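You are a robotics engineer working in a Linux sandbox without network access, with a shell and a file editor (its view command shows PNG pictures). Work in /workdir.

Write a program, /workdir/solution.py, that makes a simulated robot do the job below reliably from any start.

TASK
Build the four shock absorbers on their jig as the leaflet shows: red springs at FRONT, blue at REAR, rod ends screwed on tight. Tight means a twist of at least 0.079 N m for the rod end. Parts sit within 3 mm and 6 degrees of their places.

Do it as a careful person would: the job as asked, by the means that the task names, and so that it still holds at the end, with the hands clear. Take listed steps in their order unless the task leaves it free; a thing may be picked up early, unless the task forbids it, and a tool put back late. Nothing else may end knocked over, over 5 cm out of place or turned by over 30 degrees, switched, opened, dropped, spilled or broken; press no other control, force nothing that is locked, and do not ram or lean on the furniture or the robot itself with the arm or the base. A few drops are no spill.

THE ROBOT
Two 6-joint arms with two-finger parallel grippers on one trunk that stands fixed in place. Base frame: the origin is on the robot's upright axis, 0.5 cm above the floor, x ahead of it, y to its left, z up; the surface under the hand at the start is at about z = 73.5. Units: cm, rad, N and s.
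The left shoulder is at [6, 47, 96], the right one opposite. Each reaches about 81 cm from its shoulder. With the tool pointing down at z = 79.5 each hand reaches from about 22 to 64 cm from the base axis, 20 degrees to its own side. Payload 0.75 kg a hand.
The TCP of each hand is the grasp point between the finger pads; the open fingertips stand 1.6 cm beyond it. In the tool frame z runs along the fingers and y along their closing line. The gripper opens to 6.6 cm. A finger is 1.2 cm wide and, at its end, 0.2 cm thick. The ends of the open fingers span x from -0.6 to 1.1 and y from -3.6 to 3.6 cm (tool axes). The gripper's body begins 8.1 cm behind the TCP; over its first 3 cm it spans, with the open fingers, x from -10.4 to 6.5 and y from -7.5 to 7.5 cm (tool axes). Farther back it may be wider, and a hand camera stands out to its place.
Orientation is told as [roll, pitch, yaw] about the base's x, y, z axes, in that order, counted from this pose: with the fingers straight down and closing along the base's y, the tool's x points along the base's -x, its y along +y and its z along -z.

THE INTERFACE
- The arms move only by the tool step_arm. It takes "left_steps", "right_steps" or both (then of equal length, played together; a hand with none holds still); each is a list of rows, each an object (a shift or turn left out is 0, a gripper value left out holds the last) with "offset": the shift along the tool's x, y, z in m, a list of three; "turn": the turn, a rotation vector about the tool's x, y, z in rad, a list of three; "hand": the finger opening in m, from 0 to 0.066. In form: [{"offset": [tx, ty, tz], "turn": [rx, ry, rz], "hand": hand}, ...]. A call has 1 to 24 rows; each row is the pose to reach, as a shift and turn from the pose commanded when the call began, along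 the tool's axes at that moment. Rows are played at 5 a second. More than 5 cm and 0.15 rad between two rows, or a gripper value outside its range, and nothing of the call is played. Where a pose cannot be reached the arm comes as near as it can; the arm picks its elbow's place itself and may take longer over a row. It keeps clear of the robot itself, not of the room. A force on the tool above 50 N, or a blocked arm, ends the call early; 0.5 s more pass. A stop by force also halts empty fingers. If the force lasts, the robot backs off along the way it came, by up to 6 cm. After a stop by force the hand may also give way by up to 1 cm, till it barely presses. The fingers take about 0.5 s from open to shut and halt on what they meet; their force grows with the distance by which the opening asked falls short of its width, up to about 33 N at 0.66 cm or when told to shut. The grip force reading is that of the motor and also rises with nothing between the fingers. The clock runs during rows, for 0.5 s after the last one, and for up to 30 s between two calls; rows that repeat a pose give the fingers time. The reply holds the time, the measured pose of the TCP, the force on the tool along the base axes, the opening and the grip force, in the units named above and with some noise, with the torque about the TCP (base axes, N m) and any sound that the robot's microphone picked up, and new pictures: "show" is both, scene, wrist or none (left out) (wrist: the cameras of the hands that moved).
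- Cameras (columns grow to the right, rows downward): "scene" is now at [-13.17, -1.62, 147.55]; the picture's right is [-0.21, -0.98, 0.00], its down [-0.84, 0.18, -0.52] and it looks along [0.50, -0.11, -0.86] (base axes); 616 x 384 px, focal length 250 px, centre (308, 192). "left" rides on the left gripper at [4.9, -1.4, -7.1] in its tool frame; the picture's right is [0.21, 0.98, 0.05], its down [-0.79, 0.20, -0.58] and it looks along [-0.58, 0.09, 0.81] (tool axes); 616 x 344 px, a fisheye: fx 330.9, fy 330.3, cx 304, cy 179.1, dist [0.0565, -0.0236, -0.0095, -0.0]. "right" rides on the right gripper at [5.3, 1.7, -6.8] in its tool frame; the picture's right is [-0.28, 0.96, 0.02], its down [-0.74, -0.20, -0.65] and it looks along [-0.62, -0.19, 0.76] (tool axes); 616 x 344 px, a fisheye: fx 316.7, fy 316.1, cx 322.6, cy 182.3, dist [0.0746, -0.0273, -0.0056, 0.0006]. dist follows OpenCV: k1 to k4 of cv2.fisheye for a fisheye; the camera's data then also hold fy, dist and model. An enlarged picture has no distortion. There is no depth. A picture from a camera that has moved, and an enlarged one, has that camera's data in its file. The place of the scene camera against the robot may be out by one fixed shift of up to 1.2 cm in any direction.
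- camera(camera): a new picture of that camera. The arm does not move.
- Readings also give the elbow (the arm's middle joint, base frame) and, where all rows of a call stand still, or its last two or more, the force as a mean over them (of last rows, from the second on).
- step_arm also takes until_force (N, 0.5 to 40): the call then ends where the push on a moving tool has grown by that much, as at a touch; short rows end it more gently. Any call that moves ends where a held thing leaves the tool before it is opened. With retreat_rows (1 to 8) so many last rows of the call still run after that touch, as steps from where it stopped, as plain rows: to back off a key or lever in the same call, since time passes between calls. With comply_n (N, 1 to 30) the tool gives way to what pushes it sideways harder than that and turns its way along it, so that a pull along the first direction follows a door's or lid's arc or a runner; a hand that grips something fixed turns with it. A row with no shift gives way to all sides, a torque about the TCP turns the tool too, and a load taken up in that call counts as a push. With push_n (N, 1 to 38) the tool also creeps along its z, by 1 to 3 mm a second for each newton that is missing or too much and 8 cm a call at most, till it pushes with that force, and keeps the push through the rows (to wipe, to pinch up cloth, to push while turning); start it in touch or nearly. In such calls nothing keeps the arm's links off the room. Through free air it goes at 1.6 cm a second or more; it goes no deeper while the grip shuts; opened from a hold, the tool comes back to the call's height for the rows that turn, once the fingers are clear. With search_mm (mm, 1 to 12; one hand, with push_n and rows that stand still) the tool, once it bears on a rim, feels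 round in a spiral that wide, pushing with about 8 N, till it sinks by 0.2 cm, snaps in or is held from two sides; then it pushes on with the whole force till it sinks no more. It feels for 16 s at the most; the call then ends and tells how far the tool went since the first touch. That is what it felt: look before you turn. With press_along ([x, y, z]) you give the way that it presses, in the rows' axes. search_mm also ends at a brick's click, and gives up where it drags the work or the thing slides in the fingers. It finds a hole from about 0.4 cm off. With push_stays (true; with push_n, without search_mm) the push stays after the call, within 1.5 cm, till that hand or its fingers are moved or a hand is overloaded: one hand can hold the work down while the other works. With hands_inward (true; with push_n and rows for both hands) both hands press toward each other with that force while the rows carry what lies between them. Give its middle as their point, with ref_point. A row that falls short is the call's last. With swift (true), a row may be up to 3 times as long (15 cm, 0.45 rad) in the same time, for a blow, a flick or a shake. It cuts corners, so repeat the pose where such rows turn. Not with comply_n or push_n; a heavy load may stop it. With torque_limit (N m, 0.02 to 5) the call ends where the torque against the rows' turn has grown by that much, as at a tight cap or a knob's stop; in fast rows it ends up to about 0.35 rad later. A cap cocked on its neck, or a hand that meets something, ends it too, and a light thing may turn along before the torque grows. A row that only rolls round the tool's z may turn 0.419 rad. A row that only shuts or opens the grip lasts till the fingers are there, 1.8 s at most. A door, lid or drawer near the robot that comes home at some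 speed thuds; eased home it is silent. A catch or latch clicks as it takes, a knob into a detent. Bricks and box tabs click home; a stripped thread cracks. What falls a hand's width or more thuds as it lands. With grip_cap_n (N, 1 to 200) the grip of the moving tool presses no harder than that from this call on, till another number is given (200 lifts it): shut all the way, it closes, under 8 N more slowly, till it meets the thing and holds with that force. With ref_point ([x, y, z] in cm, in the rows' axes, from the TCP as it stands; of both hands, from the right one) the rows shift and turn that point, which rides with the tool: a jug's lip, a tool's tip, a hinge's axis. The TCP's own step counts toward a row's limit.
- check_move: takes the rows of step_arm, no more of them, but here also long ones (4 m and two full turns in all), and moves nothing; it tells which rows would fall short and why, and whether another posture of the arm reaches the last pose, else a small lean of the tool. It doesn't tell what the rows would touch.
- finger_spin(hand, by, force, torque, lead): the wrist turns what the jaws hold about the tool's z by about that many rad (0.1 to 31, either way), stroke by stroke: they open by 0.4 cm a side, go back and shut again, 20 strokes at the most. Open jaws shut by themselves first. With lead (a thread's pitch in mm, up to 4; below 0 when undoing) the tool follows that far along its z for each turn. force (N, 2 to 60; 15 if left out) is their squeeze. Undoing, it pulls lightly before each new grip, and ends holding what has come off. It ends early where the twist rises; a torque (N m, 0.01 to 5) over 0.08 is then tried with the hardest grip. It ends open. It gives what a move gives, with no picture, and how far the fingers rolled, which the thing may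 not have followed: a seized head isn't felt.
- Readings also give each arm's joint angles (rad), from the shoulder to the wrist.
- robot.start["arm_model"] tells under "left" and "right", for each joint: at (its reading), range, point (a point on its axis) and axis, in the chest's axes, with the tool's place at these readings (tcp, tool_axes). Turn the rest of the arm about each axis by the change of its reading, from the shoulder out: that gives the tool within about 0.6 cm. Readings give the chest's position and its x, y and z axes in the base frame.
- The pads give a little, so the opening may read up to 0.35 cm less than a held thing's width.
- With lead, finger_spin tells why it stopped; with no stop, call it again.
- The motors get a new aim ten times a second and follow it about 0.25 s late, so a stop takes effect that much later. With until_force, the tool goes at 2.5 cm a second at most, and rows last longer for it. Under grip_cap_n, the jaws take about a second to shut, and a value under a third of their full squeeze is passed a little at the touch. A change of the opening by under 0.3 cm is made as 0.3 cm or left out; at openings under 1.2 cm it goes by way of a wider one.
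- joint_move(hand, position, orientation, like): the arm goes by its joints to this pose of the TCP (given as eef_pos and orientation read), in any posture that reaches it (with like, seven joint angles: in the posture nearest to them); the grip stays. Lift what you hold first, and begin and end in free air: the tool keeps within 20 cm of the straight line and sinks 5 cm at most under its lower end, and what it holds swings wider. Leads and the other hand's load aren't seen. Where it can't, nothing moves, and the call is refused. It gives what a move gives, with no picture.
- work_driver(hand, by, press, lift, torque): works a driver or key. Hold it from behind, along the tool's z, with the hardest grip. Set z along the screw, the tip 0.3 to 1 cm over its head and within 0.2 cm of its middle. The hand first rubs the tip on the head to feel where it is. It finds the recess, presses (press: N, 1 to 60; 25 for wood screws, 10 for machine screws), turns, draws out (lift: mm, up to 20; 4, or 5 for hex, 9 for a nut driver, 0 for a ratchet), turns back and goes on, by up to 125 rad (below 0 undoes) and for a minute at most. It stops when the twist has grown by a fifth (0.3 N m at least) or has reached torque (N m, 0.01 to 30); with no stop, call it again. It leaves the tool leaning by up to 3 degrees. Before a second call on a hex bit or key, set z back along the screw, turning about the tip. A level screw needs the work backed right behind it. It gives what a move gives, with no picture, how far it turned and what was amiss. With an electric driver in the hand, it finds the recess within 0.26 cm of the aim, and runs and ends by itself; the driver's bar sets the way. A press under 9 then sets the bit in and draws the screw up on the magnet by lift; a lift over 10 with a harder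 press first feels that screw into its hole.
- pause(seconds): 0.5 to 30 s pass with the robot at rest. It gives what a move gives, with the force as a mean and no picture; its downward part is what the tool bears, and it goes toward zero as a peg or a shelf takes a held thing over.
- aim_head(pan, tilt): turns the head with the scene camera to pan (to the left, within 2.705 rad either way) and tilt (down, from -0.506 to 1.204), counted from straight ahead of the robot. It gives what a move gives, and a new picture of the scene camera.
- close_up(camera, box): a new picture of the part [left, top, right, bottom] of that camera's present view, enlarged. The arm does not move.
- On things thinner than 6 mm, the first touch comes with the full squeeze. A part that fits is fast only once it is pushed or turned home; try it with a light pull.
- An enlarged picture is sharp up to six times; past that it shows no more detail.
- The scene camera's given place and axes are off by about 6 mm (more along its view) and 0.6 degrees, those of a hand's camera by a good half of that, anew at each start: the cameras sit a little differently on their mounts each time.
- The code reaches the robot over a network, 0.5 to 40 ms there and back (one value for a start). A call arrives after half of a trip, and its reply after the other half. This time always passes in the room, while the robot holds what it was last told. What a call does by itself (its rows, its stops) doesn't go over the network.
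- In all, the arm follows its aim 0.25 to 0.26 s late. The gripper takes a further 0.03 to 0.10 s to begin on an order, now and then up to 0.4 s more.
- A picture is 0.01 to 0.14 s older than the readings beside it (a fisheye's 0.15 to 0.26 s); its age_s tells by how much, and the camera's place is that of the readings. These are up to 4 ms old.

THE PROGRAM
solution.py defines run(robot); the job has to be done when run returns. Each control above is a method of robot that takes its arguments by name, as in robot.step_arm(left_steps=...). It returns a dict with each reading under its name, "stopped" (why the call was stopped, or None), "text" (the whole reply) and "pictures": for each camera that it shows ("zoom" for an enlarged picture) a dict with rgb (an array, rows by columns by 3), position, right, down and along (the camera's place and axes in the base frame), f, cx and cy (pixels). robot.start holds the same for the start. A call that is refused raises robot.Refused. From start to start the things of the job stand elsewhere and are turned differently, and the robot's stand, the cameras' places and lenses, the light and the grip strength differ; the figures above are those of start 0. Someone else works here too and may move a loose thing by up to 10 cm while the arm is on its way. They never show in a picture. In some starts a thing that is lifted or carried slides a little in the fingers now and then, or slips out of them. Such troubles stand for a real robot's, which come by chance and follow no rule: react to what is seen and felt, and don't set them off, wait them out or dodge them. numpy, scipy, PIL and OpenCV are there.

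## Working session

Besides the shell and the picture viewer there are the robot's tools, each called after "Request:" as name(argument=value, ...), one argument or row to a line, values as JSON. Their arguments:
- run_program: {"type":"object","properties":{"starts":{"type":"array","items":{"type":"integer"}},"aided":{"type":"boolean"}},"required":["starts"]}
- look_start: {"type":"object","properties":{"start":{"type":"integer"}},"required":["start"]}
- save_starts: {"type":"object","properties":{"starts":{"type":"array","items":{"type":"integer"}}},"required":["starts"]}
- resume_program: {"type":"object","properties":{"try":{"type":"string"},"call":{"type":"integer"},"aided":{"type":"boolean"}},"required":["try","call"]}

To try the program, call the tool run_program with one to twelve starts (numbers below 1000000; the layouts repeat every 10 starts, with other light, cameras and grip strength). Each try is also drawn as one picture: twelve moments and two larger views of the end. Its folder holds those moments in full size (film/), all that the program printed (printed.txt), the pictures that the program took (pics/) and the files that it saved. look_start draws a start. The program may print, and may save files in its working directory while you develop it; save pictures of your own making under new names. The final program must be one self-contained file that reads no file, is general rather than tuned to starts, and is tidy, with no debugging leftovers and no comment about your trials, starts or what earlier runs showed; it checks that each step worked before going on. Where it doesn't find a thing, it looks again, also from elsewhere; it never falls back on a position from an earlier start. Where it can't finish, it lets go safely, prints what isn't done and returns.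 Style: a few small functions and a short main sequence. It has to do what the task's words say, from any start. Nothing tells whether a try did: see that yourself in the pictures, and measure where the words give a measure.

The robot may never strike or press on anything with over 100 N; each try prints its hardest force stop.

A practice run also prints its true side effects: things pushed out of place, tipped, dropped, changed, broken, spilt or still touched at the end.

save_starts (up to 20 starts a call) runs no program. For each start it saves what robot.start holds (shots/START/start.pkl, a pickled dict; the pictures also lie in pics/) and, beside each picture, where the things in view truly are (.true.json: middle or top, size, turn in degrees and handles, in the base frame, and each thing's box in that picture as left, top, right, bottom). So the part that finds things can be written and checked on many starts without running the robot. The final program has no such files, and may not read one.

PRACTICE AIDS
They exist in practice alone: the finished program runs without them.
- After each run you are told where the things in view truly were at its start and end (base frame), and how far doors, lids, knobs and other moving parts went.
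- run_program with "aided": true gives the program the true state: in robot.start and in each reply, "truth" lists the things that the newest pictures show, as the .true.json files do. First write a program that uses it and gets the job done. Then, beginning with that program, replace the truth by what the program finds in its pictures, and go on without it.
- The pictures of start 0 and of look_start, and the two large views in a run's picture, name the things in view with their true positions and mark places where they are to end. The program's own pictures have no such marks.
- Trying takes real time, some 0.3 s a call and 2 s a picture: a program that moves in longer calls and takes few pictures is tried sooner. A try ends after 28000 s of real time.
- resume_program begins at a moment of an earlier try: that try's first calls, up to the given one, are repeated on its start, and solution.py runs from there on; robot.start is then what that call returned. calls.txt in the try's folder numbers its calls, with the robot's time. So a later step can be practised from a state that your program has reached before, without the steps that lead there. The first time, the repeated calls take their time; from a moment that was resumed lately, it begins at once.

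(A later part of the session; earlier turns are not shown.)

```bash
cd /workdir && cat src/30_vision.py
```

```text
# ---------------------------------------------------------------- pictures

RAY_STEPS = np.r_[np.geomspace(0.06, 1.5, 14), np.arange(1.8, 12, 0.4)]


def camera_pose(picture):
    axes = np.c_[picture["right"], picture["down"], picture["along"]]
    return pose(picture["position"], Rotation.from_matrix(axes).as_matrix())


def box_round(pixel, size, picture):
    """A box of that size round the pixel, pushed inside the picture."""
    half = np.array(size) / 2
    centre = np.clip(pixel, half, np.array(picture["rgb"].shape[1::-1]) - half)
    return np.r_[centre - half, centre + half].tolist()


class View:
    """An enlarged picture and the pose of its camera."""

    def __init__(self, picture, camera):
        self.camera = camera
        self.focal, self.centre = picture["f"], np.array([picture["cx"], picture["cy"]])
        self.rgb = picture["rgb"]
        self.size = np.array(self.rgb.shape[1::-1])
        self.image = cv2.GaussianBlur(20 * np.sqrt(self.rgb.astype(np.float32) + 10), (0, 0), 0.9)
        self.noise = max(np.median(norm(self.image[::3, 2:] - self.image[::3, :-2], axis=2)), 0.8)
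        self.maps = {}

    def project(self, points):
        local = (points - self.camera[:3, 3]) @ self.camera[:3, :3]
        return local[..., :2] / np.maximum(local[..., 2:], 0.01) * self.focal + self.centre

    def shows(self, pixels):
        return np.all((pixels > 3) & (pixels < self.size - 4), axis=-1)

    def on_level(self, pixels, height):
        """The points at that height which these pixels show."""
        rays = np.c_[(np.atleast_2d(pixels) - self.centre) / self.focal, np.ones(np.size(pixels) // 2)]
        rays = rays @ self.camera[:3, :3].T
        return self.camera[:3, 3] + rays * (height - self.camera[2, 3]) / rays[:, 2:]

    def hidden(self, points, things):
        rays = points[:, None] + RAY_STEPS[:, None] * unit(self.camera[:3, 3] - points)[:, None]
        return np.any([thing.contains(rays).any(1) for thing in things], axis=0)

    def outline(self, thing, others=()):
        """Points and tangents of the thing's edges that no solid hides."""
        edges = thing.shape.edges
        points = apply(thing.pose, edges[:, :3] * thing.scale)
        tangents, radius = edges[:, 3:6] @ thing.pose[:3, :3].T, edges[:, 6:] * thing.scale
        toward = self.camera[:3, 3] - points
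        toward -= tangents * np.sum(toward * tangents, 1, keepdims=True)
        ratio = np.clip(radius / norm(toward, axis=1, keepdims=True), -1, 1)
        points += radius * (np.cross(tangents, unit(toward)) * np.sqrt(1 - ratio ** 2) + unit(toward) * ratio)
        keep = (np.abs(ratio[:, 0]) < 1) & ~self.hidden(points, [thing, *others])
        return points[keep], tangents[keep]

    def normals(self, points, tangents):
        along = unit(self.project(points + 0.01 * tangents) - self.project(points))
        return along[:, ::-1] * [-1, 1]

    def edge_maps(self, slack):
        """For eight directions, how surely an edge lies within some pixels."""
        if slack not in self.maps:
            dx, dy = (cv2.Sobel(self.image, -1, *order) / (4 * self.noise) for order in ((1, 0), (0, 1)))
            xx, yy, xy = (np.einsum("ijk,ijk->ij", a, b) for a, b in ((dx, dx), (dy, dy), (dx, dy)))
            strength, direction = (xx + yy) / (xx + yy + 16), np.arctan2(2 * xy, xx - yy)
            disc = cv2.getStructuringElement(cv2.MORPH_ELLIPSE, (2 * slack + 1,) * 2)
            maps = [strength * np.maximum(2 * np.cos(direction - k * np.pi / 4) - 1, 0) for k in range(8)]
            maps = np.array([cv2.GaussianBlur(cv2.dilate(m, disc), (0, 0), 0.7 * slack) for m in maps])
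            self.maps[slack] = np.pad(maps - 0.5 * maps.mean(0), ((0, 0), (1, 1), (1, 1)))
        return self.maps[slack]

    def scan(self, thing, shifts, slack, others=(), samples=120):
        """How well the thing's outline meets the picture's edges at each of the shifts."""
        points, tangents = self.outline(thing, others)
        if not len(points):
            return np.zeros(len(shifts))
        chosen = np.linspace(0, len(points) - 1, min(samples, len(points))).astype(int)
        bins = np.round(heading(self.normals(points[chosen], tangents[chosen]).T) * 8 / np.pi).astype(int) % 8
        points, shifts = apply(inv(self.camera), points[chosen]), shifts @ self.camera[:3, :3]
        maps, scores = self.edge_maps(slack), []
        for some in np.array_split(shifts.astype(np.float32), len(shifts) // 500 + 1):
            *across, depth = some.T[:, :, None] + points.T.astype(np.float32)[:, None]
            u, v = (np.clip(x / depth * float(self.focal) + float(centre + 1.5), 0, int(size) + 1).astype(int)
                    for x, centre, size in zip(across, self.centre, self.size))
            scores.append(maps[bins, v, u].mean(1))
        return np.concatenate(scores)

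    def crossings(self, pixels, normals, reach):
        """Offsets and weights of the picture's edges along the normals."""
        steps = np.arange(-reach - 2, reach + 3)
        lines = (pixels[:, None] + steps[:, None] * normals[:, None]).astype(np.float32)
        colours = cv2.remap(self.image, lines, None, cv2.INTER_LINEAR, borderMode=cv2.BORDER_REPLICATE)
        slope = norm(colours[:, 2:] - colours[:, :-2], axis=2) / self.noise
        before, peak, after = slope[:, :-2], slope[:, 1:-1], slope[:, 2:]
        offsets = steps[2:-2] + np.clip(0.5 * (before - after) / np.minimum(before - 2 * peak + after, -1e-6), -1, 1)
        return offsets, (peak > before) * (peak >= after) * peak ** 4 / (peak ** 4 + 3.5 ** 4)

    def fit(self, thing, others=(), reach=6.0, sigma=(1, 1, 1, 0.1, 0.1, 0.1), centre=None):
        """The thing moved so that its outline lies on the picture's edges, and the share that does.

        sigma tells how far it may be shifted and turned, reach how many pixels it may be off."""
        centre = thing.pose[:3, 3] if centre is None else centre
        prior, change, fitted = np.diag(1 / np.square(sigma)), np.zeros(6), thing
        for width in np.geomspace(reach, 0.8, 2 + int(np.log2(reach))):
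            points, tangents = self.outline(fitted, others)
            inside = self.shows(self.project(points))
            if inside.sum() < 12:
                return thing, 0.0
            points, normals = points[inside], self.normals(points[inside], tangents[inside])
            pixels = self.project(points)
            offsets, strength = self.crossings(pixels, normals, int(3 * width) + 1)
            slope = np.array([np.sum((self.project(points + 1e-3 * axis) - pixels) * normals, 1)
                              for axis in np.eye(3)]).T / 1e-3
            jacobian, step = np.c_[slope, np.cross(points - centre - change[:3], slope)], np.zeros(6)
            for _ in range(12):
                match = strength * np.exp(-0.5 * ((offsets - (jacobian @ step)[:, None]) / width) ** 2)
                weights = match / (match.sum(1, keepdims=True) + 0.3) / width ** 2
                step = np.linalg.solve(jacobian.T * weights.sum(1) @ jacobian + prior,
                                       jacobian.T @ np.sum(weights * offsets, 1) - prior @ change)
            change += step
            fitted = thing.at(moved(thing.pose, change[:3], change[3:], centre))
        return fitted, match.max(1).mean()

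    def find(self, thing, radius, others=(), depth=0.0, **options):
        """As fit, for a thing that may be so far off across the line of sight and along it."""
        ray = thing.middle - self.camera[:3, 3]
        pixel = norm(ray) / self.focal
        slack = int(np.clip(radius / pixel / 15, 2, 5))
        across = span(radius, slack * pixel)
        fits = []
        for layer in span(depth, 0.03 * norm(ray)):
            shifts = grid([layer], across, across) @ np.linalg.svd(ray[None])[2]
            best = shifts[self.scan(thing, shifts, slack, others).argmax()]
            fits.append(self.fit(thing.at(moved(thing.pose, best)), others, 2 * slack, **options))
        return max(fits, key=lambda fit: fit[1])
```

```bash
cd /workdir && cat src/40_arm.py
```

```text
# ---------------------------------------------------------------- arms
# Postures count six joints so that the tool's axes are Rz Ry Ry Rz Ry Rz, with straight links.

JOINTS = [0, 1, 3, 4, 5, 6]
LEEWAY = np.array([0.15, 0.025, 0.15, 0.15, 0.15, 0.15])
STRAIGHTEST_ELBOW = 0.2
OPEN_WIDE = 6.6


class Arm:
    """An arm with its hand camera. Poses are true ones: the readings corrected by the calibration."""

    def __init__(self, robot, side):
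        self.robot, self.side = robot, side
        model, self.lens = robot.start["arm_model"][side], robot.start["pictures"][side]
        shoulder, elbow, wrist = np.array(model["point"])[[1, 3, 5]]
        self.shoulder = shoulder + robot.start["chest position"]
        self.links = [norm(elbow - shoulder), norm(wrist - elbow), norm(model["tcp"] - wrist)]
        self.outward = np.sign(shoulder[1])
        self.signs = np.array([-self.outward, 1, 1, -self.outward, 1, -self.outward])
        self.zeros = np.array([0, 0.196, -0.196, 0, 0, 0])
        self.low, self.high = np.array(model["range"])[JOINTS].T + self.zeros + np.outer([0.4, -0.4], LEEWAY)
        self.low[2] = STRAIGHTEST_ELBOW
        self.offsets, self.shift, self.trim = np.zeros(6), np.zeros(3), np.zeros((2, 6))
        self.note(robot.start)
        self.mount = inv(self.tool) @ camera_pose(self.lens)
        self.aim, self.load = None, None

    def note(self, reply):
        """Takes over the readings of a reply."""
        self.reply, self.width = reply, reply[self.side + "_width"]
        angles = np.array(reply[self.side + "_joint angles"])[JOINTS] * self.signs + self.zeros
        axes = Rotation.from_euler("xyz", reply[self.side + "_orientation"]).as_matrix() @ FINGERS_DOWN
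        finer = self.solutions(pose(reply[self.side + "_eef_pos"] + self.shift, axes))
        self.reading = next((q for q in finer if norm(q - angles) < 0.02), angles)

    @property
    def posture(self):
        return self.reading + self.offsets

    @property
    def tool(self):
        return self.forward(self.posture)

    @property
    def fingers(self):
        return Thing(fingers_shape(self.width), self.tool, 1.0)

    @property
    def held(self):
        return self.load.at(self.tool @ self.load.pose)

    @property
    def camera(self):
        return self.tool @ self.mount

    @property
    def twist(self):
        return self.reply[self.side + "_ft_torque"][2]

    def hold(self, part):
        """Notes where the part in the fingers is."""
        self.load = part.at(inv(self.tool) @ part.pose)

    def elbow(self, q):
        return self.shoulder + self.shift + self.links[0] * rot_z(q[0]) @ rot_y(q[1]) @ UP

    def forward(self, q):
        forearm = rot_z(q[0]) @ rot_y(q[1] + q[2])
        axes = forearm @ rot_z(q[3]) @ rot_y(q[4]) @ rot_z(q[5])
        return pose(self.elbow(q) + self.links[1] * forearm[:, 2] + self.links[2] * axes[:, 2], axes)

    def solutions(self, tool):
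        upper, lower, hand = self.links
        wrist = tool[:3, 3] - hand * tool[:3, 2] - self.shoulder - self.shift
        cosine = (wrist @ wrist - upper ** 2 - lower ** 2) / (2 * upper * lower)
        if abs(cosine) > 1:
            return []
        waist, bend = heading(wrist), np.arccos(cosine)
        lift = np.arctan2(norm(wrist[:2]), wrist[2]) - np.arctan2(lower * np.sin(bend), upper + lower * cosine)
        rest = rot_y(-lift - bend) @ rot_z(-waist) @ tool[:3, :3]
        return [np.array([waist, lift, bend, heading(flip * rest[:, 2]), flip * tilt(rest),
                          np.arctan2(flip * rest[2, 1], -flip * rest[2, 0])]) for flip in (1, -1)]

    def inverse(self, tool, near=None):
        """The posture that reaches the pose, or None. With near, it continues that posture."""
        postures = [q for q in self.solutions(tool)
                    if np.all(q - self.offsets > self.low) and np.all(q - self.offsets < self.high)]
        if near is None:
            return min(postures, key=lambda q: abs(q[3]), default=None)
        return next((q for q in postures if np.abs(q - near).max() < 1.4), None)

    def limited(self, q):
        return np.clip(q, self.low + self.offsets, self.high + self.offsets)

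    def balls(self, q, hand):
        """Balls round the forearm, the camera and the hand."""
        tool = self.forward(q)
        forearm = row_of_balls((*self.elbow(q), 5), (*apply(tool, -self.links[2] * UP), 4), 8)
        return np.vstack([placed(tool, np.vstack([hand, (*apply(self.mount, -0.6 * UP), 1.5)])), forearm])

    def body(self, q, width):
        """The arm as an obstacle."""
        return obstacle(self.balls(q, fingers_shape(width).balls))

    def command(self, q, directions):
        """The motor angles at which the soft joints come to rest in the posture, coming in these directions."""
        hand = self.forward(q)[:3, 2]
        forearm, weight = rot_z(q[0]) @ rot_y(q[1] + q[2]), np.cross(UP, hand)
        lever = np.sin(q[1]) + 0.6 * np.sin(q[1] + q[2]) + 0.15 * hand @ rot_z(q[0])[:, 0]
        sag = [0, 4.5 + 17 * lever, 6, 11 * weight @ forearm[:, 2], 3 * weight @ forearm @ rot_z(q[3])[:, 1], 0]
        friction = np.array([2.0, 10 + 8.5 * abs(lever), 6.5, 2.3, 3, 2.2])
        trim = np.where(directions > 0, *self.trim) * np.abs(directions)
        return q - self.offsets + (directions * friction - sag) / 1000 + trim

    def jump(self, goal):
        """Goes straight through joint space, in legs so short that the robot takes no detour."""
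        start = self.posture
        points = np.array([self.forward(q)[:3, 3] for q in np.linspace(start, goal, 9)])
        bulge = norm(points - np.linspace(points[0], points[-1], 9), axis=1).max()
        dip = points[[0, -1], 2].min() - points[:, 2].min()
        for q in np.linspace(start, goal, 2 + int(np.sqrt(max(bulge / 16, dip / 3))))[1:]:
            self.move_joints(q)

    def move_joints(self, q, halvings=4):
        angles = self.command(q, np.clip((q - self.posture) / 0.02, -1, 1))
        aim = self.forward(angles)
        try:
            self.note(self.robot.joint_move(
                hand=self.side, position=(aim[:3, 3] - self.shift).tolist(),
                orientation=Rotation.from_matrix(aim[:3, :3] @ FINGERS_DOWN).as_euler("xyz").tolist(),
                like=np.insert((angles - self.zeros) * self.signs, 2, 0).tolist()))
        except self.robot.Refused as refusal:
            if halvings < 2: print("refused", self.side, self.posture, q, refusal)  # dev
            if not halvings:
                raise Setback(f"the {self.side} arm was refused: {refusal}") from None
            for leg in ((self.posture + q) / 2, q):
                self.move_joints(leg, halvings - 1)
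        else:
            self.finish(aim)

    def finish(self, aim):
        """The commanded pose is known only after a call that ran through."""
        self.aim = None if self.reply["stopped"] or "out of reach" in self.reply["text"] else aim
        if self.reply["stopped"]:
            raise Setback(f"the {self.side} arm was stopped: {self.reply['stopped']}")

    def play(self, rows, aim, **options):
        try:
            self.note(self.robot.step_arm(**{self.side + "_steps": rows}, **options))
        except self.robot.Refused as refusal:
            self.aim = None
            raise Setback(f"the {self.side} arm was refused: {refusal}") from None
        self.finish(aim)

    def follow(self, tools, free=True):
        """Plays a path of up to 20 poses. In free air, the miss at its end trims the friction model."""
        if self.aim is None:
            self.jump(self.posture)
        path = [self.posture]
        for tool in tools:
            path.append(self.inverse(tool, path[-1]))
            if path[-1] is None:
                raise Setback(f"the {self.side} arm cannot reach that far")
        steps = np.diff(path, axis=0)
        directions = np.sign(steps) * (np.abs(steps) * len(steps) > 0.001)
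        aims = [self.forward(self.command(q, d)) for q, d in zip(path, [*directions, directions[-1]])]
        rows = [inv(self.aim) @ aim for aim in aims + aims[-1:]]
        rows = [{"offset": (row[:3, 3] / 100).tolist(), "turn": rotvec(row).tolist()} for row in rows]
        swift = any(norm(rotvec(b @ inv(a))) > 0.14 for a, b in zip([self.aim, *aims], aims))
        self.play(rows, aims[-1], swift=swift)
        if free:
            miss = np.clip(path[-1] - self.posture, -0.008, 0.008) * [0.4, 0.6, 0.4, 0.1, 0.2, 0.1]
            self.trim = np.clip(self.trim + miss * [directions[-1] > 0, directions[-1] < 0], -0.012, 0.012)

    def slide(self, goal, step=1.0, free=True):
        """Goes along a straight line."""
        start = self.tool
        shift, turn = goal[:3, 3] - start[:3, 3], rotvec(goal @ inv(start))
        count = int(np.clip(max(norm(shift) / step, norm(turn) / 0.06) + 1.5, 1, 20))
        shares = np.sin(np.arange(1, count + 1) / count * np.pi / 2)
        self.follow([moved(start, share * shift, share * turn) for share in shares], free)

    def settle(self, goal, tolerance=0.12, tries=4):
        for _ in range(tries):
            self.slide(goal)
            if norm((goal - self.tool)[:3, 3]) < tolerance:
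                break

    def rest(self):
        self.note(self.robot.pause(seconds=0.5))

    def grip(self, width, **options):
        self.play([{"hand": width / 100}] * 2, self.aim, **options)

    def open(self, width):
        if abs(self.width - width) > 0.3:
            self.grip(width)

    def look(self, point, radius):
        """An enlarged picture of the hand camera that shows so much round the point."""
        local = apply(inv(self.camera), point)
        angle = np.arctan2(norm(local[:2]), local[2])
        pixel = (self.lens["cx"], self.lens["cy"]) + self.lens["f"] * angle * unit(local[:2])
        size = np.clip(2 * self.lens["f"] * np.arctan(radius / norm(local)), 104, 336)
        reply = self.robot.close_up(camera=self.side, box=box_round(pixel, (size, size), self.lens))
        return View(reply["pictures"]["zoom"], self.camera)


class Head:
    """The scene camera, turned toward the table."""

    def __init__(self, robot):
        self.robot = robot
        self.lens = robot.aim_head(pan=-0.1, tilt=0.85)["pictures"]["scene"]
        self.whole = View(self.lens, camera_pose(self.lens))

    def look(self, point, zoom=6.0):
        box = box_round(self.whole.project(point), self.whole.size / zoom, self.lens)
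        return View(self.robot.close_up(camera="scene", box=box)["pictures"]["zoom"], self.whole.camera)

    def panorama(self, points):
        """One sharp picture that shows all the points, put together from enlarged ones."""
        width, height = self.whole.size
        pixels = self.whole.project(points)
        cells = np.unique(pixels[self.whole.shows(pixels)] * 6 // self.whole.size, axis=0).astype(int)
        rgb = cv2.resize(self.lens["rgb"], None, fx=6, fy=6)
        for column, row in cells:
            box = np.array([column * width, row * height, (column + 1) * width, (row + 1) * height])
            tile = self.robot.close_up(camera="scene", box=(box / 6).tolist())["pictures"]["zoom"]
            place = rgb[box[1]:box[3], box[0]:box[2]]
            place[:] = np.clip(tile["rgb"] * np.median((place + 1.0) / (tile["rgb"] + 1.0), axis=(0, 1)), 0, 255)
        (left, top), (right, bottom) = cells.min(0) * self.whole.size, (cells.max(0) + 1) * self.whole.size
        return View({"rgb": rgb[top:bottom, left:right], "f": tile["f"], "cx": tile["cx"] + box[0] - left,
                     "cy": tile["cy"] + box[1] - top}, self.whole.camera)
```

```bash
cd /workdir && cat src/50_calibration.py src/55_survey.py
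```

```text
# ---------------------------------------------------------------- calibration

ROUGH_TABLE = 74.0
WORK_AREA = grid(np.arange(24, 78, 3), np.arange(-68, 50, 3), [ROUGH_TABLE, ROUGH_TABLE + 6])
SIGHT_ANGLE = 0.4
# How far the six joints, the shoulder's place and the hand camera's axes are apt to be off.
ERROR_SIZES = [0.02, 0.007, 0.007, 0.1, 0.1, 0.1] + [1.0] * 3 + [0.006] * 3


def leaning(azimuth, lean):
    """Tool axes with the camera on the side of the azimuth and the hand leaning over to that side."""
    return rot_z(azimuth + np.pi) @ rot_y(-lean) @ FINGERS_DOWN


def viewpoint(arm, point, azimuth, elevation, distance):
    """The tool pose from which the hand camera sees the point past the fingertips."""
    axes = leaning(azimuth, np.pi / 2 - elevation - SIGHT_ANGLE)
    return pose(point + distance * rot_z(azimuth) @ rot_y(-elevation)[:, 0] - axes @ arm.mount[:3, 3], axes)


def parked(arm):
    return arm.inverse(pose(arm.shoulder + (17, 20 * arm.outward, 8), leaning(np.pi + 0.85 * arm.outward, 0)))


def calibrate_mount(arm):
    """Shifts the hand camera to where it sees its own fingers."""
    view = arm.look(arm.fingers.point(0.5), 6)
    fingers, share = view.find(arm.fingers, 0.9, depth=0.7, sigma=(1, 1, 1, 0.002, 0.002, 0.002))
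    return share, inv(fingers.pose) @ view.camera


def coloured(view):
    """Masks of what is red and what is blue."""
    red, green, blue = np.moveaxis(cv2.GaussianBlur(view.rgb, (0, 0), 1).astype(np.float32) + 3, 2, 0)
    return (red > 1.6 * green) & (red * blue > 1.3 * green ** 2), blue > 1.3 * red


def closed(mask, size):
    return cv2.morphologyEx(mask.astype(np.uint8), cv2.MORPH_CLOSE, np.ones((size, size)))


def find_jig(view):
    """The jig, from the pair of a red and a blue label that its outline fits best."""
    labels, found = [], []
    for mask in coloured(view):
        _, _, stats, middles = cv2.connectedComponentsWithStats(closed(mask, 21))
        areas = stats[:, cv2.CC_STAT_AREA]
        labels.append(view.on_level(middles[(areas > 900) & (areas < 7000)], ROUGH_TABLE + PLATE_THICKNESS))
    for front, rear in itertools.product(*labels):
        scale, axes = norm(front - rear) / 14, rot_z(heading(front - rear) - np.pi / 2)
        if 0.82 < scale < 1.25:
            jig = Thing(JIG, pose((front + rear) / 2 + 2.8 * scale * axes[:, 0], axes), scale)
            found.append(view.find(jig, 1.5, depth=3, sigma=(3, 3, 3, 0.004, 0.004, 0.1)))
    jig, share = max(found, key=lambda fit: fit[1], default=(None, 0))
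    if share < 0.5:
        raise Setback("the jig is not in view")
    return jig


def sight_jig(arm, jig):
    """Postures of the arm, each with the pose of its camera against the jig."""
    mounts, sightings = [calibrate_mount(arm)], []
    for turn, elevation, distance in ((0.1, 0.75, 42), (0.9, 0.7, 44), (0.5, 0.9, 36), (-0.4, 0.8, 40),
                                      (1.5, 0.95, 35), (0.5, 0.55, 38), (1.1, 0.95, 33), (-0.15, 0.9, 37),
                                      (1.4, 0.7, 44), (0.45, 0.7, 46), (1.0, 0.9, 38), (0.2, 0.9, 40)):
        posture = arm.inverse(viewpoint(arm, jig.middle, np.pi - turn * arm.outward, elevation, distance))
        if posture is None or len(sightings) == 6:
            continue
        arm.jump(posture)
        arm.rest()
        if len(mounts) < 3:
            mounts.append(calibrate_mount(arm))
            arm.mount = max(mounts, key=lambda fit: fit[0])[1]
        view = arm.look(jig.middle, 20)
        rolls = np.outer(span(0.1, 0.05), unit(jig.middle - view.camera[:3, 3]))
        seen, share = max((view.find(jig.at(moved(jig.pose, turn=roll)), 8, [arm.fingers], 3, sigma=[5] * 6)
                           for roll in rolls), key=lambda fit: fit[1])
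        seen, share = view.fit(seen, [arm.fingers], sigma=[5] * 6)
        if share > 0.55:
            sightings.append((arm.reading, inv(seen.pose) @ view.camera))
    arm.jump(parked(arm))
    if len(sightings) < 3:
        raise Setback(f"the {arm.side} camera does not find the jig")
    return sightings


def calibrate(arms, head, rough):
    """Finds the joints' offsets and the cameras' true poses, and returns the true jig."""
    sightings = [sight_jig(arm, rough) for arm in arms]
    mounts = [arm.mount for arm in arms]

    def jig_of(x):
        return Thing(JIG, pose(rough.pose[:3, 3] + x[:3], rot_z(heading(rough.pose[:, 0]) + x[3])),
                     rough.scale * (1 + x[4]))

    def misses(x):
        result = [x[5:] / np.tile(ERROR_SIZES, 2)]
        for arm, mount, seen, errors in zip(arms, mounts, sightings, x[5:].reshape(2, -1)):
            arm.offsets, arm.shift, arm.mount = errors[:6], errors[6:9], moved(mount, turn=errors[9:], about=UP)
            for reading, camera in seen:
                camera = jig_of(x).pose @ pose(camera[:3, 3] * (1 + x[4]), camera[:3, :3])
                miss = inv(arm.forward(reading + arm.offsets)) @ camera @ inv(arm.mount)
                result += [(apply(miss, 15 * UP) - 15 * UP) / 0.07, rotvec(miss) / 0.003]
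        return np.concatenate(result)

    solution = least_squares(misses, np.zeros(29), x_scale="jac", loss="soft_l1", f_scale=5, max_nfev=15).x
    solution = least_squares(misses, solution, x_scale="jac", loss="cauchy", f_scale=2, max_nfev=15).x
    if np.median(np.abs(misses(solution))) > 2:
        raise Setback("the hand cameras disagree about the jig")
    jig, camera = jig_of(solution), inv(rough.pose) @ head.whole.camera
    head.whole.camera[:] = jig.pose @ pose(camera[:3, 3] * jig.scale / rough.scale, camera[:3, :3])
    print("jig", jig.pose[:3, 3], round(jig.scale, 3), [len(s) for s in sightings], np.abs(misses(solution)).mean().round(2))  # dev
    return jig


# ---------------------------------------------------------------- finding the parts

COUNTS = {DAMPER: 4, RED_SPRING: 2, BLUE_SPRING: 2, CUP: 4, COLLAR: 4, ROD_END: 4}
LEAST_SCORES = {DAMPER: 0.76, RED_SPRING: 0.72, BLUE_SPRING: 0.72, CUP: 0.98, COLLAR: 0.92, ROD_END: 0.82}
# The tilts and rolls at which the parts usually rest, and those at which they may after a fall.
UPRIGHT, LYING = (0, 0), (np.pi / 2, 0)
USUAL_RESTS = dict.fromkeys(COUNTS, [UPRIGHT]) | {CUP: [UPRIGHT, (np.pi, 0)], ROD_END: [UPRIGHT, (1.71, 0), (1.5, 1.57)]}
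FALLEN_RESTS = dict.fromkeys(COUNTS, [LYING]) | {DAMPER: [(1.63, 0)], ROD_END: [(1.2, 0), (2.2, 0), (1.6, 0.8), (1.6, -0.8)]}
TABLE_MAP = np.arange(18, 90, 0.5), np.arange(-78, 58, 0.5)


class Colours:
    """Masks, at half size, of where a picture has the colour of each kind of part, judged against the table."""

    def __init__(self, view):
        self.view = view
        small = cv2.pyrDown(view.rgb)
        table = cv2.medianBlur(np.pad(small[::8, ::8], ((20, 20), (20, 20), (0, 0)), "reflect"), 41)[20:-20, 20:-20]
        self.yellowness = np.log((small[..., 0] + 2.0) / (small[..., 2] + 2.0))
        tint = np.log((small + 2.0) / (cv2.resize(table, small.shape[1::-1]) + 2.0))
        red, green, blue = np.moveaxis(tint, 2, 0)
        yellow = closed((red - blue > 0.25) & (green - blue > 0.15), 7)
        dark = closed((green < -0.4) & (2 * red - blue < -0.8) & (blue - red < 1), 7)
        _, labels, stats, _ = cv2.connectedComponentsWithStats(dark)
        self.masks = {DAMPER: yellow, CUP: yellow,
                      RED_SPRING: closed((red - green > 0.35) & (red + blue - 2 * green > 0.2), 15),
                      BLUE_SPRING: closed((blue - red > 0.75) & (blue > -0.3), 15),
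                      COLLAR: closed((blue - red > 0.1) & (blue > -0.4), 17),
                      ROD_END: dark * (stats[labels, cv2.CC_STAT_AREA] < 1200)}
        self.rough = closed(cv2.morphologyEx(tint, cv2.MORPH_GRADIENT, np.ones((3, 3))).max(2) > 0.2, 9)

    def sample(self, image, points):
        columns, rows = np.clip(self.view.project(points) // 2, 0, np.array(image.shape[::-1]) - 1).astype(int).T
        return image[rows, columns]

    def cover(self, things, margin=0):
        """The mask of what the things cover."""
        mask = np.zeros_like(self.rough)
        for thing in things:
            hull = cv2.convexHull(np.round(self.view.project(self.view.outline(thing)[0]) / 2).astype(np.int32))
            cv2.polylines(cv2.fillConvexPoly(mask, hull, 1), [hull], True, 1, 2 * margin + 1)
        return mask

    def spots(self, shape, known):
        """Pixels all over the unexplained patches of the part's colour, from the likeliest on."""
        mask = cv2.pyrDown((self.masks[shape] > self.cover(known, 1)).astype(np.float32))
        response = (mask > 0.5) * (1 + cv2.GaussianBlur(mask, (0, 0), 2.5) - cv2.GaussianBlur(mask, (0, 0), 6))
        for _ in range(400):
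            _, best, _, pixel = cv2.minMaxLoc(response)
            if best > 0:
                cv2.circle(response, pixel, int(4 + shape.height), 0, -1)
                yield 4 * np.array(pixel)

    def score(self, part, share):
        """The share of its outline that is seen, and half as much for a patch of its colour that has this outline."""
        mask, inside = self.masks[part.shape], self.cover([part])
        patch = mask & self.cover([part], 10)
        return share + 0.5 * cv2.countNonZero(patch & inside) / (cv2.countNonZero(patch | inside) + 1)


def resting_poses(shape, rests):
    """The ways in which the shape can rest on the level 0."""
    for angle, roll in rests:
        axes = rot([angle, 0, 0]) @ rot_z(roll)
        across = np.sqrt(1.0001 - (shape.edges[:, 3:6] @ axes[2]) ** 2)
        lowest = np.min(shape.edges[:, :3] @ axes[2] - np.abs(shape.edges[:, 6]) * across)
        if shape is DAMPER and not angle:
            lowest -= STAND_FLOOR
        for turn in AZIMUTHS if np.sin(angle) > 0.1 else AZIMUTHS[:12 if shape is ROD_END else 1]:
            yield pose(-lowest * UP, rot_z(turn) @ axes)


def refine(colours, part, known):
    """The resting part fitted to the picture, and its score."""
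    near = [thing for thing in known if norm(thing.middle - part.middle) < 10]
    shifts = grid(span(0.5, 0.07), span(0.35, 0.07), [0])
    part = part.at(moved(part.pose, shifts[colours.view.scan(part, shifts, 1, near).argmax()]))
    part, share = colours.view.fit(part, near, 2, (0.3, 0.3, 0.01, 0.005, 0.005, 0.1), part.middle)
    return part, colours.score(part, share)


def guesses_at(bench, view, shape, pixel, frames):
    """The part near the pixel in each of the resting poses, with how well it meets the picture's edges."""
    floor, across = bench.floor(view.on_level(pixel, bench.table + 1.6)[0]), span(0.9 + 0.25 * shape.height, 0.13)
    shifts, guesses = grid(across, across, [0]), []
    for frame in frames:
        part = Thing(shape, pose(frame[:3, 3] * bench.scale + floor * UP, frame[:3, :3]), bench.scale)
        part = part.at(moved(part.pose, view.on_level(pixel, part.middle[2])[0] - part.middle))
        scores = view.scan(part, shifts, max(2, int(0.13 * view.focal / norm(part.middle - view.camera[:3, 3]))))
        guesses.append((part.at(moved(part.pose, shifts[scores.argmax()])), scores.max()))
    return guesses


def best_first(pairs):
    return sorted(pairs, key=lambda pair: -pair[1])


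def distinct(found, known, least):
    """The finds with at least that score, the best first, that keep out of each other and of the known parts."""
    parts = []
    for part, score in best_first(found):
        if score > least and all(gap(part.balls, other.balls) > -0.7 for other in known + parts):
            parts.append(part)
    return parts


def search(bench, colours, shape, rests):
    """Adds the missing parts of this shape that the picture shows to the loose ones."""
    view, frames, known, found = colours.view, list(resting_poses(shape, rests)), bench.parts(), []
    sockets = [Thing(SOCKET, bench.jig.pose @ pose(place * bench.scale), bench.scale) for place in SOCKET_PLACES]
    pixels = [pixel for pixel in colours.spots(shape, known + sockets)
              if bench.on_top(view.on_level(pixel, bench.table + 2)[0])]
    for pixel in pixels[:25 + 100 // len(frames)]:
        guesses = best_first(guesses_at(bench, view, shape, pixel, frames))[:5]
        found += [refine(colours, part, known) for part, _ in guesses]
        if len(distinct(found, known, LEAST_SCORES[shape] + 0.12)) >= bench.missing(shape):
            break
    SCORES.extend((p, dict(found)[p]) for p in distinct(found, known, 0))  # dev
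    bench.loose += distinct(found, known, LEAST_SCORES[shape])[:bench.missing(shape)]


def find_strip(bench, view):
    places = np.array([place for place in grid(*TABLE_MAP, [bench.table]) if bench.on_top(place)])
    guesses = []
    for turn in np.arange(0, np.pi, 0.07):
        strip = Thing(STRIP, pose(places.mean(0), rot_z(turn)), bench.scale)
        scores = view.scan(strip, places - places.mean(0), 5, samples=40)
        guesses.append((strip.at(pose(places[scores.argmax()], rot_z(turn))), scores.max()))
    fits = [view.find(strip, 1, sigma=(1, 1, 1, 0.001, 0.001, 0.1)) for strip, _ in best_first(guesses)[:8]]
    strip, share = best_first(fits)[0]
    strip = strip.at(pose(view.on_level(view.project(strip.point(0)), bench.table)[0], strip.pose[:3, :3]))
    print("strip", strip.pose[:3, 3], np.array([f[1] for f in fits]))  # dev
    return [strip] if share > 0.45 else []


def table_top(bench, colours):
    """A map of the table as far as it shows: its wood is more yellow than the leaflets and the jig's plate."""
    yellowness = colours.sample(colours.yellowness, grid(*TABLE_MAP, [bench.table])).reshape(len(TABLE_MAP[0]), -1)
    plate = colours.sample(colours.yellowness, apply(bench.jig.pose, grid([2.8], span(12, 1), [0])))
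    wood = yellowness > (np.median(plate) + np.median(yellowness[10:90, 60:200])) / 2
    outlines, _ = cv2.findContours(1 - closed(~wood, 3), cv2.RETR_EXTERNAL, cv2.CHAIN_APPROX_SIMPLE)
    top = cv2.fillPoly(np.zeros(wood.shape, np.uint8), [max(outlines, key=cv2.contourArea)], 1)
    return binary_fill_holes(closed(top, 11))


def leaflets(bench):
    """Balls along the boards that lean back from where the table's far side is hidden."""
    ends = TABLE_MAP[0][len(bench.top) - 1 - bench.top[::-1].argmax(0)]
    inner = [i for i in range(3, len(ends) - 3) if 58 < ends[i] < 84 and np.ptp(ends[i - 3:i + 4]) < 3]
    return obstacle([(ends[i] + 2 + 0.5 * height, TABLE_MAP[1][i], bench.table + height, 1.8)
                     for i in inner if i % 4 == 0 or i - 1 not in inner or i + 1 not in inner
                     for height in range(1, 30, 3)])


def clutter(bench, colours):
    """Balls on all else that lies on the table."""
    rough = colours.rough > colours.cover([bench.jig, *bench.strips, *bench.parts()], 7)
    rough = cv2.dilate(1 - closed(~rough, 2), np.ones((9, 9)))
    points = grid(TABLE_MAP[0][::3], TABLE_MAP[1][::3], [bench.table + 0.9])
    found = (colours.sample(rough, points) > 0) & binary_erosion(bench.top, iterations=4)[::3, ::3].ravel()
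    return obstacle([(*point, 1.1) for point in points[found]])


def survey(bench, view):
    """Checks the known loose parts in the overview and looks for the missing ones."""
    colours = Colours(view)
    if bench.top is None:
        bench.top = table_top(bench, colours)
        bench.fixtures.append(leaflets(bench))
    if not any(view.fit(strip, reach=2)[1] > 0.45 for strip in bench.strips):
        bench.strips = find_strip(bench, view)
    bench.loose = [part for part in bench.loose if refine(colours, part, bench.parts([part]))[1] > LEAST_SCORES[part.shape]]
    for shape, rests in (*USUAL_RESTS.items(), *FALLEN_RESTS.items()):
        if bench.missing(shape):
            search(bench, colours, shape, rests)
    bench.clutter = clutter(bench, colours)


SCORES = []  # dev
```

```bash
cd /workdir && cat src/60_bench.py src/70_grasps.py src/75_handling.py
```

```text
# ---------------------------------------------------------------- the bench and free paths

ROBOT_DECK = obstacle([*row_of_balls((15, -70, 80.5, 3), (15, 70, 80.5, 3), 47),
                       *[(6, y, z, 8) for y in (47, -47) for z in (86, 95)]])


class Bench:
    """The robot and all that is known of the table before it."""

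    def __init__(self, arms, head, jig):
        self.arms, self.head, self.jig, self.scale = arms, head, jig, jig.scale
        self.table, self.top, self.clutter = jig.point(-PLATE_THICKNESS)[2], None, obstacle([])
        self.loose, self.examined, self.strips, self.fixtures = [], [], [], [ROBOT_DECK]
        self.stacks = [[] for _ in SOCKET_PLACES]

    def other(self, arm):
        return self.arms[arm is self.arms[0]]

    def parts(self, but=()):
        return [part for part in itertools.chain(self.loose, *self.stacks) if part not in but]

    def things(self, but=()):
        return [self.jig, self.clutter, *self.strips, *self.fixtures, *self.parts(but)]

    def missing(self, shape):
        return COUNTS[shape] - sum(part.shape is shape for part in self.parts() + [a.load for a in self.arms if a.load])

    def on_top(self, point):
        row, column = (int(2 * (x - axis[0]) + 0.5) for x, axis in zip(point, TABLE_MAP))
        return 0 <= row < self.top.shape[0] and 0 <= column < self.top.shape[1] and self.top[row, column]

    def floor(self, point):
        """The height of what a part rests on there."""
        for thing, height in (self.jig, PLATE_THICKNESS), *((strip, STRIP_HEIGHT) for strip in self.strips):
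            if thing.contains(np.array([*point[:2], self.table + 0.3])):
                return self.table + height * self.scale
        return self.table

    def room(self, arm, width, things, load=None):
        """A function that tells how much of the wanted room the arm has in a posture. Fingertips need least."""
        obstacles, hand = np.vstack([thing.balls for thing in things]), fingers_shape(width).balls
        obstacles = obstacles[norm(obstacles[:, :3] - arm.shoulder, axis=1) < 88]
        if load is not None:
            hand = np.vstack([hand, load.balls])

        def clearance(q, extra=0.0):
            balls = arm.balls(q, hand)
            centres, radii = balls[:, :3], balls[:, 3]
            beside = (cdist(centres, obstacles[:, :3]) - obstacles[:, 3]).min(1)
            below = centres[:, 2] - self.table + 0.5 * (radii < 0.7)
            return np.min((np.minimum(beside, below) - radii) / (extra + 0.35 + 0.5 * np.minimum(radii, 2)))
        return clearance

    def travel(self, arm, goal):
        """Takes the arm to a posture, lifting it as far as the way needs."""
        other = self.other(arm)
        things = [*self.things(), other.body(other.posture, other.width), *([other.held] if other.load else [])]
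        room, ends = self.room(arm, arm.width, things, arm.load), np.array([arm.tool, arm.forward(goal)])[:, :3, 3]

        def lifted(q, angle):
            return arm.limited(q + angle * np.array([0, -1, 0, 0, np.cos(q[3]), 0]))

        def drawn_in(q, angle):
            return arm.limited(q + angle * np.array([0, -0.9, 1, 0, 0, 0]))

        def margin(route):
            postures = [q for a, b in zip(route, route[1:]) for q in np.linspace(a, b, int(20 * norm(b - a)) + 4)]
            distances = [norm(ends - arm.forward(q)[:3, 3], axis=1).min() for q in postures]
            return min(room(q, min(3.5, 0.2 * far)) for q, far in zip(postures[1:], distances[1:]))

        lifts = sorted(itertools.product((0, 0.12, 0.25, 0.45), repeat=2), key=sum)
        vias = [[lifted(q, angle) for q, angle in zip((arm.posture, goal), angles) if angle] for angles in lifts]
        vias += [[drawn_in(arm.posture, first), lifted(drawn_in(goal, second), 0.2)]
                 for first, second in grid([0.3, 0.6, 1], [0, 0.5, 1])]
        vias += [[np.r_[parked(arm)[0] * share + q[0] * (1 - share), lifted(q, angle)[1:]] for q in (arm.posture, goal)]
                 for share, angle in grid([0.2, 0.5], [0.1, 0.3])]
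        routes = []
        for via in vias:
            routes.append(([*via, goal], margin([arm.posture, *via, goal])))
            if routes[-1][1] >= min(1, room(goal)):
                break
        route, best = best_first(routes)[0]
        if best < 0.6: print("  narrow way", arm.side, round(best, 2), SPY.n)  # dev
        if best < 0:
            raise Setback(f"the {arm.side} arm finds no free way")
        for posture in route:
            arm.jump(posture)

    def park(self, arm):
        if norm(arm.posture - parked(arm)) > 0.1:
            self.travel(arm, parked(arm))

    def go(self, arm, tool):
        """Travels to a pose, sending the other arm away if it is idle and near."""
        goal, other = arm.inverse(tool), self.other(arm)
        if goal is None:
            raise Setback(f"the {arm.side} arm cannot reach that far")
        way = np.vstack([arm.body(q, arm.width).balls for q in np.linspace(arm.posture, goal, 6)[1:]])
        if other.load is None and gap(way, other.body(other.posture, other.width).balls) < 7:
            self.park(other)
        self.travel(arm, goal)

    def watch(self, arm, point, wanted, postures):
        """Brings the hand camera as near as it can to a view (azimuth, elevation, distance) of the point,
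        out of the way of the other arm in these postures."""
        other = self.other(arm)
        bodies = [other.body(q, other.width + 1.5) for q in postures]
        room = self.room(arm, OPEN_WIDE, self.things() + bodies)
        screens = np.vstack([thing.balls for thing in self.parts() + bodies[:1]])
        screens = screens[norm((screens[:, :3] - point)[:, :2], axis=1) > 3.5]
        changes = grid(span(3.1, 0.2), np.arange(0, 0.7, 0.15), np.arange(0, 41, 8))
        drawbacks = norm([np.tan(changes[:, 0]), 0.2 * changes[:, 0], 2 * changes[:, 1], 0.025 * changes[:, 2]], axis=0)
        for change in changes[np.argsort(drawbacks)]:
            tool = viewpoint(arm, point, *(change + wanted))
            posture, ray = arm.inverse(tool), row_of_balls((*point, 1.4), (*(tool @ arm.mount)[:3, 3], 0.5), 20)
            if posture is not None and gap(ray, screens) > 0 and room(posture, 3) > 1:
                arm.open(OPEN_WIDE)
                self.travel(arm, posture)
                if np.min(drawbacks[np.all(changes == change, 1)]) > 1: print("  watch", change)  # dev
                return arm.rest()
        raise Setback(f"the {arm.side} camera gets no view")


# ---------------------------------------------------------------- choosing grasps
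# A grasp pinches a part on its axis. It is an azimuth, a lean and a height in the part's frame.

LEANS = span(3.0, 0.15)
FINE_OFFSETS = grid([0, np.pi / 24], [0, 0.05, -0.05])
GRASP_AXES = np.stack([leaning(*angles) for angles in grid(AZIMUTHS, LEANS)], 1)
# For each kind of part: its width, how far the fingertips reach past the pinch, and the heights to pinch it at.
WIDTHS = {DAMPER: 2.0, COLLAR: 2.86, RED_SPRING: 2.6, BLUE_SPRING: 2.6, CUP: 2.8, ROD_END: 1.35}
BITES = {DAMPER: 0.5, COLLAR: 0.3, RED_SPRING: 0.7, BLUE_SPRING: 0.7, CUP: 0.35, ROD_END: 0.35}
PINCHES = {DAMPER: (6.3, 2.9), COLLAR: (0.45,), RED_SPRING: (3.4, 0.9, 5.3), BLUE_SPRING: (3.4, 0.9, 5.3),
           CUP: (0.55,), ROD_END: (1.85, 0.4)}
WORST = 3.0


def opening(part):
    return WIDTHS[part.shape] * part.scale + (0.9 if part.shape is ROD_END else 1.3)


def backed(tool, distance):
    return tool @ pose(-distance * UP)


def spun(frame, angle):
    return frame @ pose(rotation=rot_z(angle))


def hand_at(part, azimuth, lean, height):
    """The tool pose of a grasp."""
    axes = part.pose[:3, :3] @ leaning(azimuth, lean)
    return pose(part.point(height) - axes @ (0.35 - 0.3 * axes[2, 0], 0, 1.6 - BITES[part.shape]), axes)


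def carrying(arm, frame):
    """The tool pose that brings the held part to the pose."""
    return frame @ inv(arm.load.pose)


def least(options):
    """The option that begins with the least cost."""
    return min(options, key=lambda option: option[0])


def penalty(margin):
    return max(1 / margin - 1, 0.0) if margin > 0.1 else np.inf


def strains(arm, room, tools):
    """For each pose of a path, how hard it is: 0 unless near a joint's limit, a straight wrist or an obstacle."""
    q = None
    for tool in tools:
        q = arm.inverse(tool, q)
        if q is None:
            yield np.inf
            return
        angles = q - arm.offsets
        yield (penalty(np.min(np.minimum(angles - arm.low, arm.high - angles) / LEEWAY) - 0.25)
               + penalty(min(abs(q[4]), abs(angles[4])) / 0.2 - 0.25) + penalty(room(q)))


def strain(arm, room, tools):
    worst = 0.0
    for value in strains(arm, room, tools):
        worst = max(worst, value)
        if worst == np.inf:
            break
    return worst


def approach(tool):
    return [backed(tool, 6), tool, backed(tool, 3), raised(tool, 3)]


def hand_costs(part):
    """The cost of each azimuth and lean: the fingers should close about level, and lean slightly."""
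    up = np.einsum("i,ijk->jk", part.pose[2, :3], GRASP_AXES).reshape(len(AZIMUTHS), len(LEANS), 3)
    costs = 0.6 * np.abs(np.arctan2(-up[..., 0], -up[..., 2]) - 0.4) + 3 * np.abs(up[..., 1])
    return np.where((up[..., 2] < 0.2) & (np.abs(up[..., 1]) < 0.3), costs, np.inf)


def grasp_costs(arm, room, part, height, path):
    """The cost of each azimuth and lean, with the strain of the path there."""
    costs = hand_costs(part)
    for i, j in np.argwhere(costs < np.inf):
        costs[i, j] += strain(arm, room, path(hand_at(part, AZIMUTHS[i], LEANS[j], height)))
    return costs


def slant(shape, height):
    """The cost of each azimuth: a rod end's head is taken by its faces, else by its narrow sides."""
    if shape is not ROD_END or height < 1:
        return 0.0
    return np.tile([0, 0.5, 2, np.inf, np.inf, np.inf, 1, np.inf, np.inf, np.inf, 2, 0.5], 2)[:, None]


def plan_pick(arm, room, part, height, wishes, limit, offsets=((0, 0),)):
    """The cost and the grasp for taking a part, if any is cheaper than the limit. Offsets refine the angles."""
    costs, best = hand_costs(part) + wishes + slant(part.shape, height), (np.inf, None)
    for i, j in zip(*np.unravel_index(np.argsort(costs, None), costs.shape)):
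        if costs[i, j] + 0.05 > min(best[0], limit) or norm(part.middle - arm.shoulder) > sum(arm.links) + 1:
            break
        for turn, lean in offsets:
            grasp = AZIMUTHS[i] + turn, LEANS[j] + lean, height
            best = least([best, (costs[i, j] + strain(arm, room, approach(hand_at(part, *grasp))), grasp)])
    return best


def plan_fetch(bench, parts, wishes, things=None):
    """The cost, the arm, the part and the grasp of the best pick. Wishes are costs by arm and height."""
    best = np.inf, None, None, None
    for ((arm, height), wish), part in itertools.product(wishes.items(), parts):
        room = bench.room(arm, opening(part), [thing for thing in things or bench.things() if thing is not part])
        awkward = norm(part.middle - arm.shoulder) > 70 or tilt(part.pose) > 0.5
        cost, grasp = plan_pick(arm, room, part, height, wish, best[0], FINE_OFFSETS[:6 if awkward else 1])
        best = least([best, (cost, arm, part, grasp)])
    return best


# ---------------------------------------------------------------- taking, leaving and passing parts

def look_at(arm, thing, radius):
    return arm.look(thing.middle, max(0.45 * thing.shape.height, 1.6) * thing.scale + radius + 0.4)


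def sight(arm, thing, radius, others=(), depth=0.0, sigma=(1, 1, 1, 0.002, 0.002, 0.1)):
    """The thing where this hand camera sees it."""
    view = look_at(arm, thing, radius)
    found, share = view.find(thing, radius, [arm.fingers, *others], depth, sigma=sigma, centre=thing.middle)
    if share < 0.3:
        raise Setback(f"the {thing.shape.name} is not where it was expected")
    return found


def examine(bench, part):
    """The part as it rests, seen from close by."""
    arm = min(bench.arms, key=lambda arm: norm(arm.shoulder - part.middle))
    bench.watch(arm, part.middle, (heading(arm.shoulder - part.middle), 0.7, 18), [bench.other(arm).posture])
    view, frames = look_at(arm, part, 2), resting_poses(part.shape, USUAL_RESTS[part.shape] + FALLEN_RESTS[part.shape])
    guesses = best_first(guesses_at(bench, view, part.shape, view.project(part.middle), frames))
    found, share = best_first(view.fit(guess, [arm.fingers], 12, (0.3, 0.3, 0.2, 0.03, 0.03, 0.15), guess.middle)
                              for guess, _ in guesses[:15])[0]
    rec("examine", view=pack(view), thing=pt(part), found=pt(found), share=share, cam=arm.side)  # dev
    print("examine", part.middle, found.middle - part.middle, np.degrees([tilt(part.pose), tilt(found.pose), norm(rotvec(inv(part.pose) @ found.pose))]).round(), round(share, 2), SPY.n)  # dev
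    if share < 0.4:
        raise Setback(f"the {part.shape.name} is not where it was expected")
    return found


def find_held(view, part, radius, others):
    """The held part as the view shows it. It counts as tilted in the fingers only if that fits clearly better."""
    straight, share = view.find(part, radius, others, sigma=(0.2, 0.2, 0.2, 0.0005, 0.0005, 0.005), centre=part.middle)
    tilted, better = view.fit(straight, others, 16, (0.1, 0.1, 0.1, 0.1, 0.1, 0.05), straight.middle)
    return (tilted, better) if better > share + 0.12 / part.shape.height else (straight, share)


def check_grip(arm):
    if arm.width < 0.25:
        name, arm.load = arm.load.shape.name, None
        raise Setback(f"the {name} is not in the {arm.side} hand")


def inspect_load(arm):
    """Finds how the part sits in the fingers."""
    check_grip(arm)
    held, share = find_held(look_at(arm, arm.held, 0.8), arm.held, 0.8, [arm.fingers])
    if share < 0.3:
        raise Setback(f"the {held.shape.name} does not show in the {arm.side} hand")
    if norm(held.middle - arm.held.middle) > .2 or tilt(inv(held.pose) @ arm.held.pose) > .04: print("  load moved", held.middle - arm.held.middle, np.degrees(tilt(inv(held.pose) @ arm.held.pose)).round(), round(share, 2), SPY.n)  # dev
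    arm.hold(held)


def take(bench, arm, part, grasp, others=(), squeeze=200):
    """Comes up to the part, looking at it twice on the way, and shuts the fingers on it."""
    arm.open(opening(part))
    bench.go(arm, backed(hand_at(part, *grasp), 6))
    arm.rest()
    first = part  # dev
    part = sight(arm, part, 1.5, others, depth=1)
    arm.slide(backed(hand_at(part, *grasp), 2.5))
    part = sight(arm, part, 0.3, others)
    arm.settle(hand_at(part, *grasp))
    miss = (arm.tool - hand_at(part, *grasp))[:3, 3]  # dev
    arm.grip(0, grip_cap_n=squeeze)
    print("take", arm.side, part.shape.name, np.degrees(grasp[:2]).round(), grasp[2], part.middle, "off", part.middle - first.middle, "miss", miss, arm.width, SPY.n)  # dev
    arm.hold(part)
    check_grip(arm)


def pick(bench, arm, part, grasp):
    take(bench, arm, part, grasp)
    bench.loose.remove(part)
    arm.slide(raised(arm.tool, 3))
    inspect_load(arm)


def leave(arm, distance=4):
    """Lets go of the part and backs away from it."""
    part = arm.held
    arm.grip(opening(part))
    arm.load = None
    arm.slide(backed(arm.tool, distance), 1.5)
    return part


def plan_station(bench, arm, wishes):
    """The cost and the pose for standing the held part on a free spot, to be taken up again as wished."""
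    obstacles = np.vstack([thing.balls for thing in bench.things()])
    room, options = bench.room(arm, opening(arm.load), bench.things()), [(np.inf, None)]
    places = sorted(grid(np.arange(26, 47, 4), span(24, 4), [bench.table]), key=lambda place: norm(place[:2] - (34, 0)))
    for place in places:
        if not bench.on_top(place - (2, 0, 0)) or gap(np.array([[*place, 3.5]]), obstacles) < 0:
            continue
        frames = [pose(place, rot_z(turn)) for turn in AZIMUTHS]
        cost, frame = least((strain(arm, room, approach(carrying(arm, frame))), frame) for frame in frames)
        if cost < least(options)[0]:
            options.append((cost + plan_fetch(bench, [arm.load.at(frame)], wishes)[0], frame))
        if least(options)[0] < min(wish.min() for wish in wishes.values()) + 0.1 * len(options):
            break
    return least(options)


def put_down(bench, arm, frame):
    bench.go(arm, raised(carrying(arm, frame), 3))
    arm.rest()
    inspect_load(arm)
    arm.settle(raised(carrying(arm, frame), 0.5))
    arm.slide(raised(carrying(arm, frame), -0.25), 0.25, free=False)
    print("put down", arm.side, frame[:3, 3], (arm.held.pose - frame)[:3, 3], SPY.n)  # dev
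    frame = moved(frame, (arm.held.pose - frame)[:3, 3] * (1, 1, 0))
    bench.loose.append(leave(arm).at(frame))
    sight(arm, bench.loose[-1], 0.8)


def meeting_place(bench):
    return np.array([34, -2, bench.table + 13])


def offers(bench, arm):
    """Costs and poses for holding out the part between the arms, best upright."""
    room, place = bench.room(arm, opening(arm.load), bench.things(), arm.load), meeting_place(bench)
    tools = [carrying(arm, pose(place, rot_z(turn))) for turn in AZIMUTHS]
    tools += [spun(pose(place + 3 * UP, leaning(np.pi - turn * arm.outward, lean)), roll)
              for turn, lean, roll in grid([0.6, 1.2, 1.8], [0.5, 1, 1.5], span(1.6, 0.8))]
    costs = [(strain(arm, room, [tool, backed(tool, 7)]) + 0.3 * (1 + tool[1, 2] * arm.outward)
              + 0.5 * tilt(tool @ arm.load.pose), tool) for tool in tools if tool[1, 2] * arm.outward < 0]
    return sorted((option for option in costs if option[0] < WORST), key=lambda option: option[0])


def read_eye(bench, arm):
    """Has the other hand's camera tell which way the eye of the held damper is turned."""
    bench.go(arm, offers(bench, arm)[0][1])
    other = bench.other(arm)
    bench.watch(other, arm.held.point(1), (heading(other.shoulder - arm.held.middle), 0.0, 21), [arm.posture])
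    inspect_load(arm)
    view = other.look(arm.held.point(1.5), 3)
    held, _ = view.find(arm.held, 1, [arm.fingers], sigma=(0.3, 0.3, 0.3, 0.01, 0.01, 0.001))
    fits = [view.fit(held.at(spun(held.pose, turn)), [arm.fingers], sigma=(0.1, 0.1, 0.1, 0.01, 0.01, 0.2))
            for turn in AZIMUTHS[:12]]
    held, share = best_first(fits)[0]
    rec("eye", view=pack(view), found=pt(held), share=share, cam=other.side)  # dev
    arm.load = arm.load.at(spun(arm.load.pose, heading((inv(arm.held.pose) @ held.pose)[:, 0])))


def plan_hand_over(bench, giver, wishes):
    """The cost, the giver's pose and the taker's grasp for passing the part through the air."""
    taker, best = bench.other(giver), (np.inf, None, None)
    for cost, tool in offers(bench, giver):
        part = giver.load.at(tool @ giver.load.pose)
        hands = [giver.body(giver.inverse(tool), width) for width in (giver.width, opening(part))]
        room = bench.room(taker, opening(part), bench.things() + hands)
        for height in PINCHES[part.shape]:
            more, grasp = plan_pick(taker, room, part, height, wishes[taker, height] + cost, best[0])
            best = least([best, (more, tool, grasp)])
    return best


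def hand_over(bench, giver, tool, grasp):
    taker = bench.other(giver)
    bench.go(giver, tool)
    giver.rest()
    inspect_load(giver)
    take(bench, taker, giver.held, grasp, [giver.fingers])
    leave(giver, 7)
    inspect_load(taker)
```

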